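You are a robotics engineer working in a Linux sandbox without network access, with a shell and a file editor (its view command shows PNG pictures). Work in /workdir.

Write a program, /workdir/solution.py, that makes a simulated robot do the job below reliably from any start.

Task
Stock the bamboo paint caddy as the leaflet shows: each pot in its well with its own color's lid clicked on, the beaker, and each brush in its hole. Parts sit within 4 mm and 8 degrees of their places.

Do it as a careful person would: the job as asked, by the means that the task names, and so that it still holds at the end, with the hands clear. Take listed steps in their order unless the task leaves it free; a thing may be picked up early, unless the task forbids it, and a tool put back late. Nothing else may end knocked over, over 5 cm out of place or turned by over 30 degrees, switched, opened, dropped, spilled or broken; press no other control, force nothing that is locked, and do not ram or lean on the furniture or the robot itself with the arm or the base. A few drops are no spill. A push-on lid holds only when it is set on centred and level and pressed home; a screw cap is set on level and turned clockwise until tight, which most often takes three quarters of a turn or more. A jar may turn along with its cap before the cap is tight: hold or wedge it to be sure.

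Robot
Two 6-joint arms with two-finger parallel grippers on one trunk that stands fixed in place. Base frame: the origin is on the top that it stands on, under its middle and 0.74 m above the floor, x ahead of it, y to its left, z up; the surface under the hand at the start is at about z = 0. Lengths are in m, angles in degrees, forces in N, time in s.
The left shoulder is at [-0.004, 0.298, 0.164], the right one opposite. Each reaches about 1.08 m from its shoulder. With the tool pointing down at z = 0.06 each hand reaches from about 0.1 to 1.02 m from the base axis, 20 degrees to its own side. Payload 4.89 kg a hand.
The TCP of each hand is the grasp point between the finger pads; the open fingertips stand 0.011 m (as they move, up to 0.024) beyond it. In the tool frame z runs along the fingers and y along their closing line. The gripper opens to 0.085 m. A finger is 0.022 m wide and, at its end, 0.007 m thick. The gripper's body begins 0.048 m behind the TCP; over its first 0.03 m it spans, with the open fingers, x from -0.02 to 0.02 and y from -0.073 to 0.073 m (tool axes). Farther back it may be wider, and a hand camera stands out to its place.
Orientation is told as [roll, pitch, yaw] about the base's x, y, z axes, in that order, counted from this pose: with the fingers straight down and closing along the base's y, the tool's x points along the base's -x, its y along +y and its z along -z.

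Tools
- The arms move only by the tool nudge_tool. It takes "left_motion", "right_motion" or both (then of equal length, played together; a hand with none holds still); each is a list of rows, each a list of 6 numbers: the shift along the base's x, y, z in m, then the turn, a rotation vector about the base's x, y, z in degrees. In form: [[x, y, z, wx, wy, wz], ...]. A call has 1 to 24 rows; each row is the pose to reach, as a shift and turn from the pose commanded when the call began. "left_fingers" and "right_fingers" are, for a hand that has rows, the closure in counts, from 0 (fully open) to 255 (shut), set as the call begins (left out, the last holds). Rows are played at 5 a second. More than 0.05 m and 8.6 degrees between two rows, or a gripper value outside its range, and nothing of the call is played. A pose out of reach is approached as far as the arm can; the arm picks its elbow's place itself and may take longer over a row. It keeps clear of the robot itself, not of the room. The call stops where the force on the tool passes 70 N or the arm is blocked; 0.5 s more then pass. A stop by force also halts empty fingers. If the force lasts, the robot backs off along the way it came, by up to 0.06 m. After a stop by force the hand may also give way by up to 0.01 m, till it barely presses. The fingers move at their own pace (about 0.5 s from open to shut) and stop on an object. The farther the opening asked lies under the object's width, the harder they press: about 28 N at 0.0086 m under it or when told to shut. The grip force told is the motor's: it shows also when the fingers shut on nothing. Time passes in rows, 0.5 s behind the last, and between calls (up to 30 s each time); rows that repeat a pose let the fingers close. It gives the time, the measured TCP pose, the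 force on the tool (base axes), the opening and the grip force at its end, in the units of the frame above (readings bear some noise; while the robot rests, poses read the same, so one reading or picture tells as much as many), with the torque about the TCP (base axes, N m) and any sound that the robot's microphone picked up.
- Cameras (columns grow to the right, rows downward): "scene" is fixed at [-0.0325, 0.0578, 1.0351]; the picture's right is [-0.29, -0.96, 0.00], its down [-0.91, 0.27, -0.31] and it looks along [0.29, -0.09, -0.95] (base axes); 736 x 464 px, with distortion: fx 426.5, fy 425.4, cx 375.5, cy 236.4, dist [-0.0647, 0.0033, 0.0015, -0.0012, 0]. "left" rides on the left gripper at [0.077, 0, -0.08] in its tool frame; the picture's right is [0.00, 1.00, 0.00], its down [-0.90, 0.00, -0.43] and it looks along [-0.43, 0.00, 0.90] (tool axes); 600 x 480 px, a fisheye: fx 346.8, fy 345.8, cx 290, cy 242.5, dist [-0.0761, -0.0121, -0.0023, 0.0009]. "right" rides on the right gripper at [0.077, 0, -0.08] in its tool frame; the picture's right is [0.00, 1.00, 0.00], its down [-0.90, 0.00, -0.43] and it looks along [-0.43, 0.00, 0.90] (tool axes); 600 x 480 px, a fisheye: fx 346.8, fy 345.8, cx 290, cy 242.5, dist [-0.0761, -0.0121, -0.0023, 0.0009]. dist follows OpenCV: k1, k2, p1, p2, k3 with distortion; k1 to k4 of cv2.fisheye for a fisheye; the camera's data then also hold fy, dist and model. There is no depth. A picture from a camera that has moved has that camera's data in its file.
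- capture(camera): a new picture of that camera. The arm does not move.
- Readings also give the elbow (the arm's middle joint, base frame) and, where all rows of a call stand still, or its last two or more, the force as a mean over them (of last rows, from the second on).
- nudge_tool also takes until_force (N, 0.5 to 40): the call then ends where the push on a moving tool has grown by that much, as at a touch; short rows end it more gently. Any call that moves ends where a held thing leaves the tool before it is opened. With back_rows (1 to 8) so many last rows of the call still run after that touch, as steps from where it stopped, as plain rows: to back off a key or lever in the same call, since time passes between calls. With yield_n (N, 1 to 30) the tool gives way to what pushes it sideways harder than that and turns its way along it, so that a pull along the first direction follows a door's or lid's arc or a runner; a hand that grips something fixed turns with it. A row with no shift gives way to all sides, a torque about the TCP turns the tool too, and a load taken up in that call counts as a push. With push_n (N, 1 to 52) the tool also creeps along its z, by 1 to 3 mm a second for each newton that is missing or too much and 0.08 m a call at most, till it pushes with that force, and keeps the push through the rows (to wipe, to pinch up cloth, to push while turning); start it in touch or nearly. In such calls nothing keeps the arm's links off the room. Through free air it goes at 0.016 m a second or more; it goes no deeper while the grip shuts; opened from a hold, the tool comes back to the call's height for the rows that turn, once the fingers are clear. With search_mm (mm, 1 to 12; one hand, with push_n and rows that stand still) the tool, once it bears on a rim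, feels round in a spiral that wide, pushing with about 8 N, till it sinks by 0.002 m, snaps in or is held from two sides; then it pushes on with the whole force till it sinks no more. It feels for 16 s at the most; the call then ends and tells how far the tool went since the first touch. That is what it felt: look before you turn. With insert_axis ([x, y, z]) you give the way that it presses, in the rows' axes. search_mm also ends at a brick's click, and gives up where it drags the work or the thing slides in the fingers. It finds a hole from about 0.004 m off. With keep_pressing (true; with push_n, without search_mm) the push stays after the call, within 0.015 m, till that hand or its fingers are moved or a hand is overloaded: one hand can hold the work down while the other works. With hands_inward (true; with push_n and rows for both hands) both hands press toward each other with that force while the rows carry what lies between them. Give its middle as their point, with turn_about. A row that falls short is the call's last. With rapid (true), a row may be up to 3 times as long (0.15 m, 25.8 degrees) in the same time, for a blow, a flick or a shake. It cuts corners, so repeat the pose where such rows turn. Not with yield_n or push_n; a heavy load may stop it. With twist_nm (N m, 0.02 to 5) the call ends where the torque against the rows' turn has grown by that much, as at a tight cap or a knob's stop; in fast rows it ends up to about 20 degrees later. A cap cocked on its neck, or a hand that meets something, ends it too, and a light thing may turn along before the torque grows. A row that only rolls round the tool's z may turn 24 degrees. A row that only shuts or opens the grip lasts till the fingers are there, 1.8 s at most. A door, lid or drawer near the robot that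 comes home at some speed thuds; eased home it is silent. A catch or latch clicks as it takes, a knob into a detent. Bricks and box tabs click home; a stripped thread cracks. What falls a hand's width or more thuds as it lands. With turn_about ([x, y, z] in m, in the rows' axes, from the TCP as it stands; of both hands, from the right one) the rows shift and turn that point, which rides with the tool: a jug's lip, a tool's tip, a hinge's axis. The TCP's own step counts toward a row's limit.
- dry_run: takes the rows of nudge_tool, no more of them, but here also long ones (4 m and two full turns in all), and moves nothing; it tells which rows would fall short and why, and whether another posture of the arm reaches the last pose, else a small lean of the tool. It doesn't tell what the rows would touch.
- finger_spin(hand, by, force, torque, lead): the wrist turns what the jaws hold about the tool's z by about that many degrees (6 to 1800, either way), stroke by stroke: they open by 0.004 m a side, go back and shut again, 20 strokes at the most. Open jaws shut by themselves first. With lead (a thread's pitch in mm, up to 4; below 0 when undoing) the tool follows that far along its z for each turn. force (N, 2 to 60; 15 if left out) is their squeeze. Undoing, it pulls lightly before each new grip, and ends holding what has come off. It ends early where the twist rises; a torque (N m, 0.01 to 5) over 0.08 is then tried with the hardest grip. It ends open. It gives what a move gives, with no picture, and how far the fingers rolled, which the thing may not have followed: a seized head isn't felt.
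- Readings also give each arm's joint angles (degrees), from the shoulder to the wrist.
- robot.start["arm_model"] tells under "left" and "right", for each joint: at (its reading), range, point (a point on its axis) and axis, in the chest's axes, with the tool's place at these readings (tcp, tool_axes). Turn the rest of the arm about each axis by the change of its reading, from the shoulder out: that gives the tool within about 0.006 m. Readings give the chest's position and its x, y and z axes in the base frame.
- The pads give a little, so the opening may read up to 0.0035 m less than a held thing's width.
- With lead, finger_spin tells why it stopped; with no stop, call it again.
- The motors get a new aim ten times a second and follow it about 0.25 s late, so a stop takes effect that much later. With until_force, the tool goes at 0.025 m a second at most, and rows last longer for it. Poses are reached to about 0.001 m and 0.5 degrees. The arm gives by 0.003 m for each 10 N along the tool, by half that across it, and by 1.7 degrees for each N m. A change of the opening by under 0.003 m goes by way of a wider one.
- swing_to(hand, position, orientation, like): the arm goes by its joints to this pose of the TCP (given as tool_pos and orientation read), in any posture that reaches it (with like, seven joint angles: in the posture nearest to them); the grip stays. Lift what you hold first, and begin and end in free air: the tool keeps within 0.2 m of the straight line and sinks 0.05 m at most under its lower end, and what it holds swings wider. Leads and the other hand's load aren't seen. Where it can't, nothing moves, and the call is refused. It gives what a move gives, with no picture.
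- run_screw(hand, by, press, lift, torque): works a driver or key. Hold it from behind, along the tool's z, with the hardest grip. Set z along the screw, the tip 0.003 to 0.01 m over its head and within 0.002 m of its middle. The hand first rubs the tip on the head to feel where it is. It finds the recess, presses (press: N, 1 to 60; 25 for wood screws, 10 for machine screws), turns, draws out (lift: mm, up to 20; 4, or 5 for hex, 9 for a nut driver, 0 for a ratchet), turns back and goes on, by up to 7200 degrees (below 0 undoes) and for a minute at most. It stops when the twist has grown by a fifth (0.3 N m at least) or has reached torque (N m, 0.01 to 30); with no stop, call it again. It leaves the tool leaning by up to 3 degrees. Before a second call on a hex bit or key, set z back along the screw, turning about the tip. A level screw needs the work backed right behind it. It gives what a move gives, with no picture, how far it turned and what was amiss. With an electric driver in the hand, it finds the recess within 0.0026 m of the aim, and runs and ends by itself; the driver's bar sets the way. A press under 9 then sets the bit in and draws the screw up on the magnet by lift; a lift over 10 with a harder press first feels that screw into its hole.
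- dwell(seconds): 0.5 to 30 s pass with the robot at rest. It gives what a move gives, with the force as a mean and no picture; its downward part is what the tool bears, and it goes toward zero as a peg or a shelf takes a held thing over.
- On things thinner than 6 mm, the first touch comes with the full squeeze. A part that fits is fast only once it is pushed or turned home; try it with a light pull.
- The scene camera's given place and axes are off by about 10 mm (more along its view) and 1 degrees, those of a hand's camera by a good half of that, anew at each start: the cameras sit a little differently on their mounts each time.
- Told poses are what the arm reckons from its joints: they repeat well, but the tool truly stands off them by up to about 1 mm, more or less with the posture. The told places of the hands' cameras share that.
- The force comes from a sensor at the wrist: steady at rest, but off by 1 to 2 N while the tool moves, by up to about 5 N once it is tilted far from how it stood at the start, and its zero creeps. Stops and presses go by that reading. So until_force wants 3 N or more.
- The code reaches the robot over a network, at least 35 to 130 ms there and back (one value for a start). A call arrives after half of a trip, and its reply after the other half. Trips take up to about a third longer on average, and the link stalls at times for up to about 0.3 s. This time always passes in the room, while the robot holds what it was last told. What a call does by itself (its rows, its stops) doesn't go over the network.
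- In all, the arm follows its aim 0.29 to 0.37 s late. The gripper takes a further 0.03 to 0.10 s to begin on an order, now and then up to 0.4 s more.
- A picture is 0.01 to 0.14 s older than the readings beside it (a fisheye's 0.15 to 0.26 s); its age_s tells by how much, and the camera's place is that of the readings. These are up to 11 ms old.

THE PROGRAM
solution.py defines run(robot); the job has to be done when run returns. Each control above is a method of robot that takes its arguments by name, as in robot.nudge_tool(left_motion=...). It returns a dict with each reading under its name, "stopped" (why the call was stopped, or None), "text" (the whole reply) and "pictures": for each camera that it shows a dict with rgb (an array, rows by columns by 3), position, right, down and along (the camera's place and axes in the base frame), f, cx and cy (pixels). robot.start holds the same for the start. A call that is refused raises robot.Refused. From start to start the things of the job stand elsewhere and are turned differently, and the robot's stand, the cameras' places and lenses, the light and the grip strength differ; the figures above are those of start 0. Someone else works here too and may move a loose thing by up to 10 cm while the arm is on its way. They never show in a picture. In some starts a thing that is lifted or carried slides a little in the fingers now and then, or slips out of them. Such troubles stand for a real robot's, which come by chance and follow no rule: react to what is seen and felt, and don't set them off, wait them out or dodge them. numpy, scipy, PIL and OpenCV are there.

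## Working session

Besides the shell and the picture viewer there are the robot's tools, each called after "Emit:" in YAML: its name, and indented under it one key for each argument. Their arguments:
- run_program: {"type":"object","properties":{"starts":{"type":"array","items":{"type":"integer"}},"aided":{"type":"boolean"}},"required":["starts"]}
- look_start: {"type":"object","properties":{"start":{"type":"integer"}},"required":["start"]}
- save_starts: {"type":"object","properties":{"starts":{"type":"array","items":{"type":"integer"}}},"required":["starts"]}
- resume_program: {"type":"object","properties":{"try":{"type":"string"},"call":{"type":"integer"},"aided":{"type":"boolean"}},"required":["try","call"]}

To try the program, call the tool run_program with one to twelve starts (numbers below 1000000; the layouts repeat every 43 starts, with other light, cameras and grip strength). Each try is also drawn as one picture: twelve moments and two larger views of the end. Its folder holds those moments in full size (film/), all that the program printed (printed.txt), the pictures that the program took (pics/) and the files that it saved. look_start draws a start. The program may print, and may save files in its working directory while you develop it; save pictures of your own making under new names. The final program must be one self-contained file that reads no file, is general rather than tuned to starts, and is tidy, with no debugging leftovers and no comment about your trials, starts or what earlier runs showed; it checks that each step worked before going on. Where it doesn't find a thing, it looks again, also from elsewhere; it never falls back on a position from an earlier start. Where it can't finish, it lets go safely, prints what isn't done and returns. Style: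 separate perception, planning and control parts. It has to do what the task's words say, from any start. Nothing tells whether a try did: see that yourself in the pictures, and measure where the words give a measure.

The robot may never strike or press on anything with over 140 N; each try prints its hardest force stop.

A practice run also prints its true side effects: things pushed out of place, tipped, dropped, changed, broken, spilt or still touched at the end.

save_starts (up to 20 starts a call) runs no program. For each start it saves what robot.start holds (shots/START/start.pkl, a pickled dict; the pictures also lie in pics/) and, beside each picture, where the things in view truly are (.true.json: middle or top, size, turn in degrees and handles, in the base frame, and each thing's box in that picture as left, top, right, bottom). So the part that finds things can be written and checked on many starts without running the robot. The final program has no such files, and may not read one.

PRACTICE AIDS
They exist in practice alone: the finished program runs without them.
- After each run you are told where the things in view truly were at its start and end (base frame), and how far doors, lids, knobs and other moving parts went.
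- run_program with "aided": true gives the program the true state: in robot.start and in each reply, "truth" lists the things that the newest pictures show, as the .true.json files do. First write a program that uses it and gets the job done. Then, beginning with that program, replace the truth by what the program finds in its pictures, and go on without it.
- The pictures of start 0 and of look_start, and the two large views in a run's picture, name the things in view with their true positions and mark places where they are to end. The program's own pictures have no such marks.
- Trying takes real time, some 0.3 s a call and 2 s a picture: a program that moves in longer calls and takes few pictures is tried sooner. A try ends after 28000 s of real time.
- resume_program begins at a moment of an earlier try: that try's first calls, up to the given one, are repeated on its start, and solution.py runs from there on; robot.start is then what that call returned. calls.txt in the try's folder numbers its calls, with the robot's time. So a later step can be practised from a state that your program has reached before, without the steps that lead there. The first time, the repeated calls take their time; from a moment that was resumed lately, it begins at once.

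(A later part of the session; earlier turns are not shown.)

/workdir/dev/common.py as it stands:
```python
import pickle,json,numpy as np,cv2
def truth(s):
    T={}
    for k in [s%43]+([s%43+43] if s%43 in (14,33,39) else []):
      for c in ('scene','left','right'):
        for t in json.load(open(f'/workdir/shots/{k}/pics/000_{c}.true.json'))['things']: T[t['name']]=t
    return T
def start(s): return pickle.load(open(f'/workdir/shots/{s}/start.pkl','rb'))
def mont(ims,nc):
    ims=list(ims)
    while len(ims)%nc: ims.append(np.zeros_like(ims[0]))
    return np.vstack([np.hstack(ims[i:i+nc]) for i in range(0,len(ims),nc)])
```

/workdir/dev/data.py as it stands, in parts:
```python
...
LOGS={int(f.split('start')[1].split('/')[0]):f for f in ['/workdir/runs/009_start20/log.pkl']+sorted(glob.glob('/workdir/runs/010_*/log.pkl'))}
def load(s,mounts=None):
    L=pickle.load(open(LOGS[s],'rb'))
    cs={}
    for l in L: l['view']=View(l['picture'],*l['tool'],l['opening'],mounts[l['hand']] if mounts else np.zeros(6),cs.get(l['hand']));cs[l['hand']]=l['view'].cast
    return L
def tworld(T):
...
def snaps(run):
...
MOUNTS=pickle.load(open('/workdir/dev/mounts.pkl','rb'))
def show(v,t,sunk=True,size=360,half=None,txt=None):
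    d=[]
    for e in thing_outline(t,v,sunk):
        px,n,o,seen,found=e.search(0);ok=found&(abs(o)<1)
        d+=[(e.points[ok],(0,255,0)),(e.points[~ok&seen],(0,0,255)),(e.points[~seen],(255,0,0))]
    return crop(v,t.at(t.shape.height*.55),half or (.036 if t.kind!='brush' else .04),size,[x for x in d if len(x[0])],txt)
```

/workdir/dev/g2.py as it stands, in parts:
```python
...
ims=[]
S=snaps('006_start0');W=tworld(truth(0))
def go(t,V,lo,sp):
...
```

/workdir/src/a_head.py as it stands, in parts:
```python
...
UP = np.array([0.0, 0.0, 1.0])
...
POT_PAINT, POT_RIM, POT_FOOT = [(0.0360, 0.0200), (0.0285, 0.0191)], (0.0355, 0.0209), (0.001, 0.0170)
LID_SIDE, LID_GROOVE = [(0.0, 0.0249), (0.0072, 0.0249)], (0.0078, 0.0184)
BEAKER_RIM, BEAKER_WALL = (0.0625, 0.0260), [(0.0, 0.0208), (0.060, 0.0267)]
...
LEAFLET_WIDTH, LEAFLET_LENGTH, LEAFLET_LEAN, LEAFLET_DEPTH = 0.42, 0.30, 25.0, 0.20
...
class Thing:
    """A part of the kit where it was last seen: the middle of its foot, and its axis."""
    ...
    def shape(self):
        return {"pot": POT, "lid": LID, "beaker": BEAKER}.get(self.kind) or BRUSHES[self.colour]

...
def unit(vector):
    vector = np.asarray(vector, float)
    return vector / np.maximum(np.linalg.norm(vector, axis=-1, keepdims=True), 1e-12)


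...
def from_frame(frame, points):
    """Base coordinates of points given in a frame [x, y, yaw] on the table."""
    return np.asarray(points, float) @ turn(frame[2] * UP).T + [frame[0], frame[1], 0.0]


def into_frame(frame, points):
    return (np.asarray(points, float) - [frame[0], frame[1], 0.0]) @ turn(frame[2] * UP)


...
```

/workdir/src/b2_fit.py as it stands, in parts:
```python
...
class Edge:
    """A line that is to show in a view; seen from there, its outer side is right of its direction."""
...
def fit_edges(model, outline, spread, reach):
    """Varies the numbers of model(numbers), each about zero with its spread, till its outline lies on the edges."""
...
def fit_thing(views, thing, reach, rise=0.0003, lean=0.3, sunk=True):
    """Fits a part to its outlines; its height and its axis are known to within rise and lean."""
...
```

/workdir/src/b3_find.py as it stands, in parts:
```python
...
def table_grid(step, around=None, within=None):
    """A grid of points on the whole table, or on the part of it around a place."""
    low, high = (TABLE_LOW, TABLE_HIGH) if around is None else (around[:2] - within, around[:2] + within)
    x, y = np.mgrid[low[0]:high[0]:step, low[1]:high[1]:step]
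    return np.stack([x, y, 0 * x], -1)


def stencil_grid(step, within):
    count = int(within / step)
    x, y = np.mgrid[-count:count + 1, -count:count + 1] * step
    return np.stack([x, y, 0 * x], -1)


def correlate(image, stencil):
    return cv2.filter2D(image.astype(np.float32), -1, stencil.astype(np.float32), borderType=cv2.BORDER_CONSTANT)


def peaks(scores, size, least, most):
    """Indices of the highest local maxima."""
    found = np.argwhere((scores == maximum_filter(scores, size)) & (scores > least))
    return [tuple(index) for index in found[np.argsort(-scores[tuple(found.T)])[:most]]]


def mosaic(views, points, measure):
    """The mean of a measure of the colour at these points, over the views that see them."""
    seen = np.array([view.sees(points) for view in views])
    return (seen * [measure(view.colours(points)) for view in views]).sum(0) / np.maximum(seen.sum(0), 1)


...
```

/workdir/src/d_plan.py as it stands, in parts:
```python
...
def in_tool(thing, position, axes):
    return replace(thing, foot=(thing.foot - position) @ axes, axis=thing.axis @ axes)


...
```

```bash
cd /workdir && sed -i 's/\[(0.0, 0.0249), (0.0072, 0.0249)\]/[(0.0, 0.0248), (0.0072, 0.0248)]/' src/a_head.py && cat >> src/b3_find.py <<'E'
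def sheet_points(leaflet, across, up):
    """Points on the leaflet's leaning sheet; its frame lies in the middle of the lower edge."""
    across, up = np.broadcast_arrays(across, up)
    lean = np.radians(LEAFLET_LEAN)
    return from_frame(leaflet, np.stack([up * np.sin(lean), across, up * np.cos(lean)], -1))


def find_leaflet(views):
    """Finds the leaflet by its pale lower edge and by the caddy's brown picture above that; None if it is not there."""
    step, half = 0.004, LEAFLET_WIDTH / 2
    grid = table_grid(step)
    picture = sheet_points(np.zeros(3), *LEAFLET_PICTURE)
    pale = mosaic(views, grid, lambda rgb: rgb.min(-1) / 200)
    rise = np.minimum(np.roll(pale, -2, axis=0) - np.roll(pale, 2, axis=0), 0.2) * (np.roll(pale, 2, axis=0) > 0)
    wood = mosaic(views, grid + picture[2] * UP, woodiness)
    guesses = []
    for yaw in range(-21, 22, 3):
        x, y, _ = np.moveaxis(into_frame([0, 0, yaw], stencil_grid(step, 0.24)), -1, 0)
        edge = (abs(x) < step) & (abs(y) < half)
        panel = (abs(x - picture[0]) < 0.015) & (abs(y - picture[1]) < 0.072)
        scores = np.maximum(correlate(rise, edge / edge.sum()), 0) * correlate(wood, panel / panel.sum())
        guesses += [(scores[index], *grid[index][:2], yaw) for index in peaks(scores, 21, 0, 2)]

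    def outline(leaflet):
        across, up = np.linspace(-0.2, 0.2, 30), np.linspace(0.01, 0.15, 15)
        lines = [sheet_points(leaflet, *line) for line in ((across, 0), (half, up), (-half, up[::-1]))]
        return [Edge(view, line, unit(np.gradient(line, axis=0)), whitening) for line in lines for view in views]

    fits = [fit_edges(np.array(guess[1:]).__add__, outline, (0.02, 0.02, 4.0), 0.015) for guess in sorted(guesses)[-4:]]
    best = max(fits, key=lambda fit: fit.support, default=None)
    return best
E
sed -i 's/^LEAFLET_WIDTH, LEAFLET_LENGTH.*/LEAFLET_WIDTH, LEAFLET_LENGTH, LEAFLET_LEAN = 0.42, 0.305, 27.5\nLEAFLET_PICTURE = (-0.101, 0.052)/' src/a_head.py
cd dev && cat > t9.py <<'E'
from data import *
import data,time
ims=[]
for s in LOGS:
  for m in (None,MOUNTS[s]):
    L=load(s,m);V=[l['view'] for l in L if l['tag']=='survey' and l['hand']=='left'];t=time.time()
    f=find_leaflet(V);print(s,f.value*[1e3,1e3,1],round(f.support,2),round(f.in_view,2),round(time.time()-t,1),end=' | ')
  def outline(x):
        data.LEAFLET_LEAN=x[3];half=x[4]
        across, up = np.linspace(-0.2, 0.2, 30), np.linspace(0.01, 0.2, 15)
        lines = [sheet_points(x[:3], *line) for line in ((across, 0), (half, up), (-half, up[::-1]))]
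        return [Edge(view, line, unit(np.gradient(line, axis=0)), whitening) for line in lines for view in [l['view'] for l in L if l['tag']=='survey']]
  g=fit_edges(np.r_[f.value,27.5,.21].__add__,outline,(.02,.02,4,3,.01),.006);data.LEAFLET_LEAN=27.5
  print(g.value*[1e3,1e3,1,1,1e3],round(g.support,2),tworld(L[-1]['truth']).things['lid','pink'].foot*1e3)
E
python t9.py
```

```text
20 [ 536.27 -389.62    4.19] 0.74 0.42 0.3 | 20 [ 537.66 -395.24    4.24] 0.78 0.52 0.3 | [ 538.92 -396.43    4.69   28.75  210.99] 0.79 [ 400. -593.   20.]
11 [ 552.12 -106.07   -2.23] 0.53 0.59 0.3 | 11 [ 552.55 -108.04   -2.51] 0.7 0.66 0.3 | [ 552.45 -107.06   -2.46   27.87  209.34] 0.59 [ 473. -280.   20.]
24 [ 510.77 -152.39   -0.66] 0.46 0.7 0.3 | 24 [ 512.19 -149.24   -0.41] 0.71 0.69 0.3 | [ 511.6  -150.46   -0.42   28.59  211.09] 0.77 [ 414. -238.   20.]
3 [569.4  -69.34  -0.05] 0.49 0.66 0.3 | 3 [560.73 -63.28   0.16] 0.59 0.68 0.3 | [559.06 -64.04   0.75  28.28 210.53] 0.55 [ 413. -274.   20.]
33 [467.87 -58.97  -1.7 ] 0.42 0.73 0.3 | 33 [463.48 -54.47  -0.59] 0.48 0.75 0.3 | [460.89 -53.27  -0.72  29.29 211.14] 0.57 [ 459. -337.   20.]
36 [ 512.32 -181.27    0.56] 0.49 0.67 0.3 | 36 [ 510.99 -184.93    0.04] 0.53 0.69 0.3 | [ 510.52 -182.05    0.29   28.39  209.62] 0.42 [ 434. -385.   20.]
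5 [ 568.07 -169.65    0.03] 0.53 0.63 0.3 | 5 [ 559.44 -164.36    0.03] 0.86 0.59 0.3 | [ 559.82 -165.92    0.1    28.25  211.38] 0.76 [ 436. -372.   20.]
```

```bash
cd /workdir && python - <<'E'
s=open('src/b3_find.py').read()
a=s.index('    fits = [fit_edges(np.array(guess')
s=s[:a]+'''    for _, *guess in sorted(guesses, reverse=True)[:3]:
        fit = fit_edges(lambda change: guess + change, outline, (0.02, 0.02, 4.0), 0.015)
        if fit.support > 0.3 and fit.in_view > 0.1:
            return fit.value
    return None


'''
open('src/b3_find.py','w').write(s)
E
sed -i 's/0.42, 0.305, 27.5/0.42, 0.312, 28.3/' src/a_head.py
cd dev && cat > t10.py <<'E'
from data import *
S=snaps('006_start0');ims=[]
for i,name,tz in ((21,('pot','yellow'),.046),(22,('pot','yellow'),.046),(26,('lid','yellow'),.040),(27,('lid','yellow'),.040),(28,('lid','yellow'),.040),(32,('beaker','white'),.066),(33,('beaker','white'),.066),(37,('brush','red'),.12),(38,('brush','red'),.12),(39,('brush','red'),.12),(43,('brush','blue'),.1),(44,('brush','blue'),.1)):
    v=S[i]['view'];t=Thing(*name,np.zeros(3));t=replace(t,foot=v.position-(tz-t.shape.stock_z)*UP)
    o=[]
    for k in ({},dict(rise=.004,lean=5)):
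        f=fit_thing([v],t,.005,sunk=False,**k);ld=in_tool(f.value,v.position,v.axes)
        o.append(np.r_[(f.value.foot-t.foot)@v.axes*1e3,np.degrees(ld.axis[:2]),f.support,f.in_view])
    tr=tworld({x['name']:x for x in S[i]['truth']}).things.get(name)
    print(i,name[0],*o,(tr.foot-t.foot)@v.axes*1e3 if tr else '')
    ims.append(show(v,f.value,False,300))
cv2.imwrite('v1.png',mont(ims,6))
E
python t10.py
```

```text
21 pot [0.29 0.17 0.09 0.09 0.04 0.85 0.87] [-0.27  0.31  0.63  0.54 -0.39  0.87  0.87] [-0.  -0.3  0.2]
22 pot [ 0.52 -0.04  0.1   0.25 -0.25  0.94  0.86] [ 0.09  0.06  0.52  0.63 -0.54  0.97  0.85] [ 0.33 -0.79  1.1 ]
26 lid [ 0.27  0.25 -0.16 -0.02  0.21  0.83  0.9 ] [ 0.46  0.26 -0.44  0.2   0.5   0.83  0.9 ] [-0.3 -0.1  1.1]
27 lid [ 0.13  0.25 -0.19 -0.21  0.21  0.86  0.9 ] [ 0.63  0.26 -0.84 -0.4   0.05  0.9   0.9 ] [-0.24 -0.15  0.4 ]
28 lid [ 0.06  0.22 -0.17 -0.2   0.2   0.89  0.9 ] [ 0.58  0.25 -0.8  -0.49  0.34  0.86  0.88] [-0.38 -0.32 -0.1 ]
32 beaker [-0.08  0.41  0.04  0.13  0.08  0.76  0.87] [-0.2   0.55  0.07  0.32 -0.18  0.78  0.86] [-0.3  0.4  1. ]
33 beaker [-0.04  0.38  0.    0.02 -0.02  0.94  0.87] [ 0.02  0.46 -0.61  0.32 -0.25  0.93  0.87] [-0.48  0.11  1.  ]
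37 brush [-0.44  0.42 -0.08 -0.25 -0.01  0.93  0.99] [ 0.17  0.37 -1.25 -0.14  0.01  0.96  0.99] [-1.8   0.39  0.4 ]
38 brush [-0.53  0.35 -0.09 -0.38  0.08  0.88  0.99] [ 0.45  0.33 -2.12 -0.14  0.05  0.93  0.99] [-1.2   0.03 -0.2 ]
39 brush [-0.37  0.45 -0.1  -0.46  0.01  0.94  0.99] [ 0.37  0.57 -1.37 -0.42 -0.14  0.98  0.99] [-1.47 -0.41 -0.2 ]
43 brush [ 0.06  0.38 -0.06 -0.07  0.42  0.93  0.89] [ 1.17  0.03 -2.5   0.4   0.77  0.95  0.85] [-1.5 -0.2  0.4]
44 brush [ 0.09  0.05 -0.07 -0.24  0.2   0.85  0.89] [ 0.47 -0.23 -0.63 -0.33  0.61  0.88  0.85] [-0.69 -0.45  0.6 ]
```

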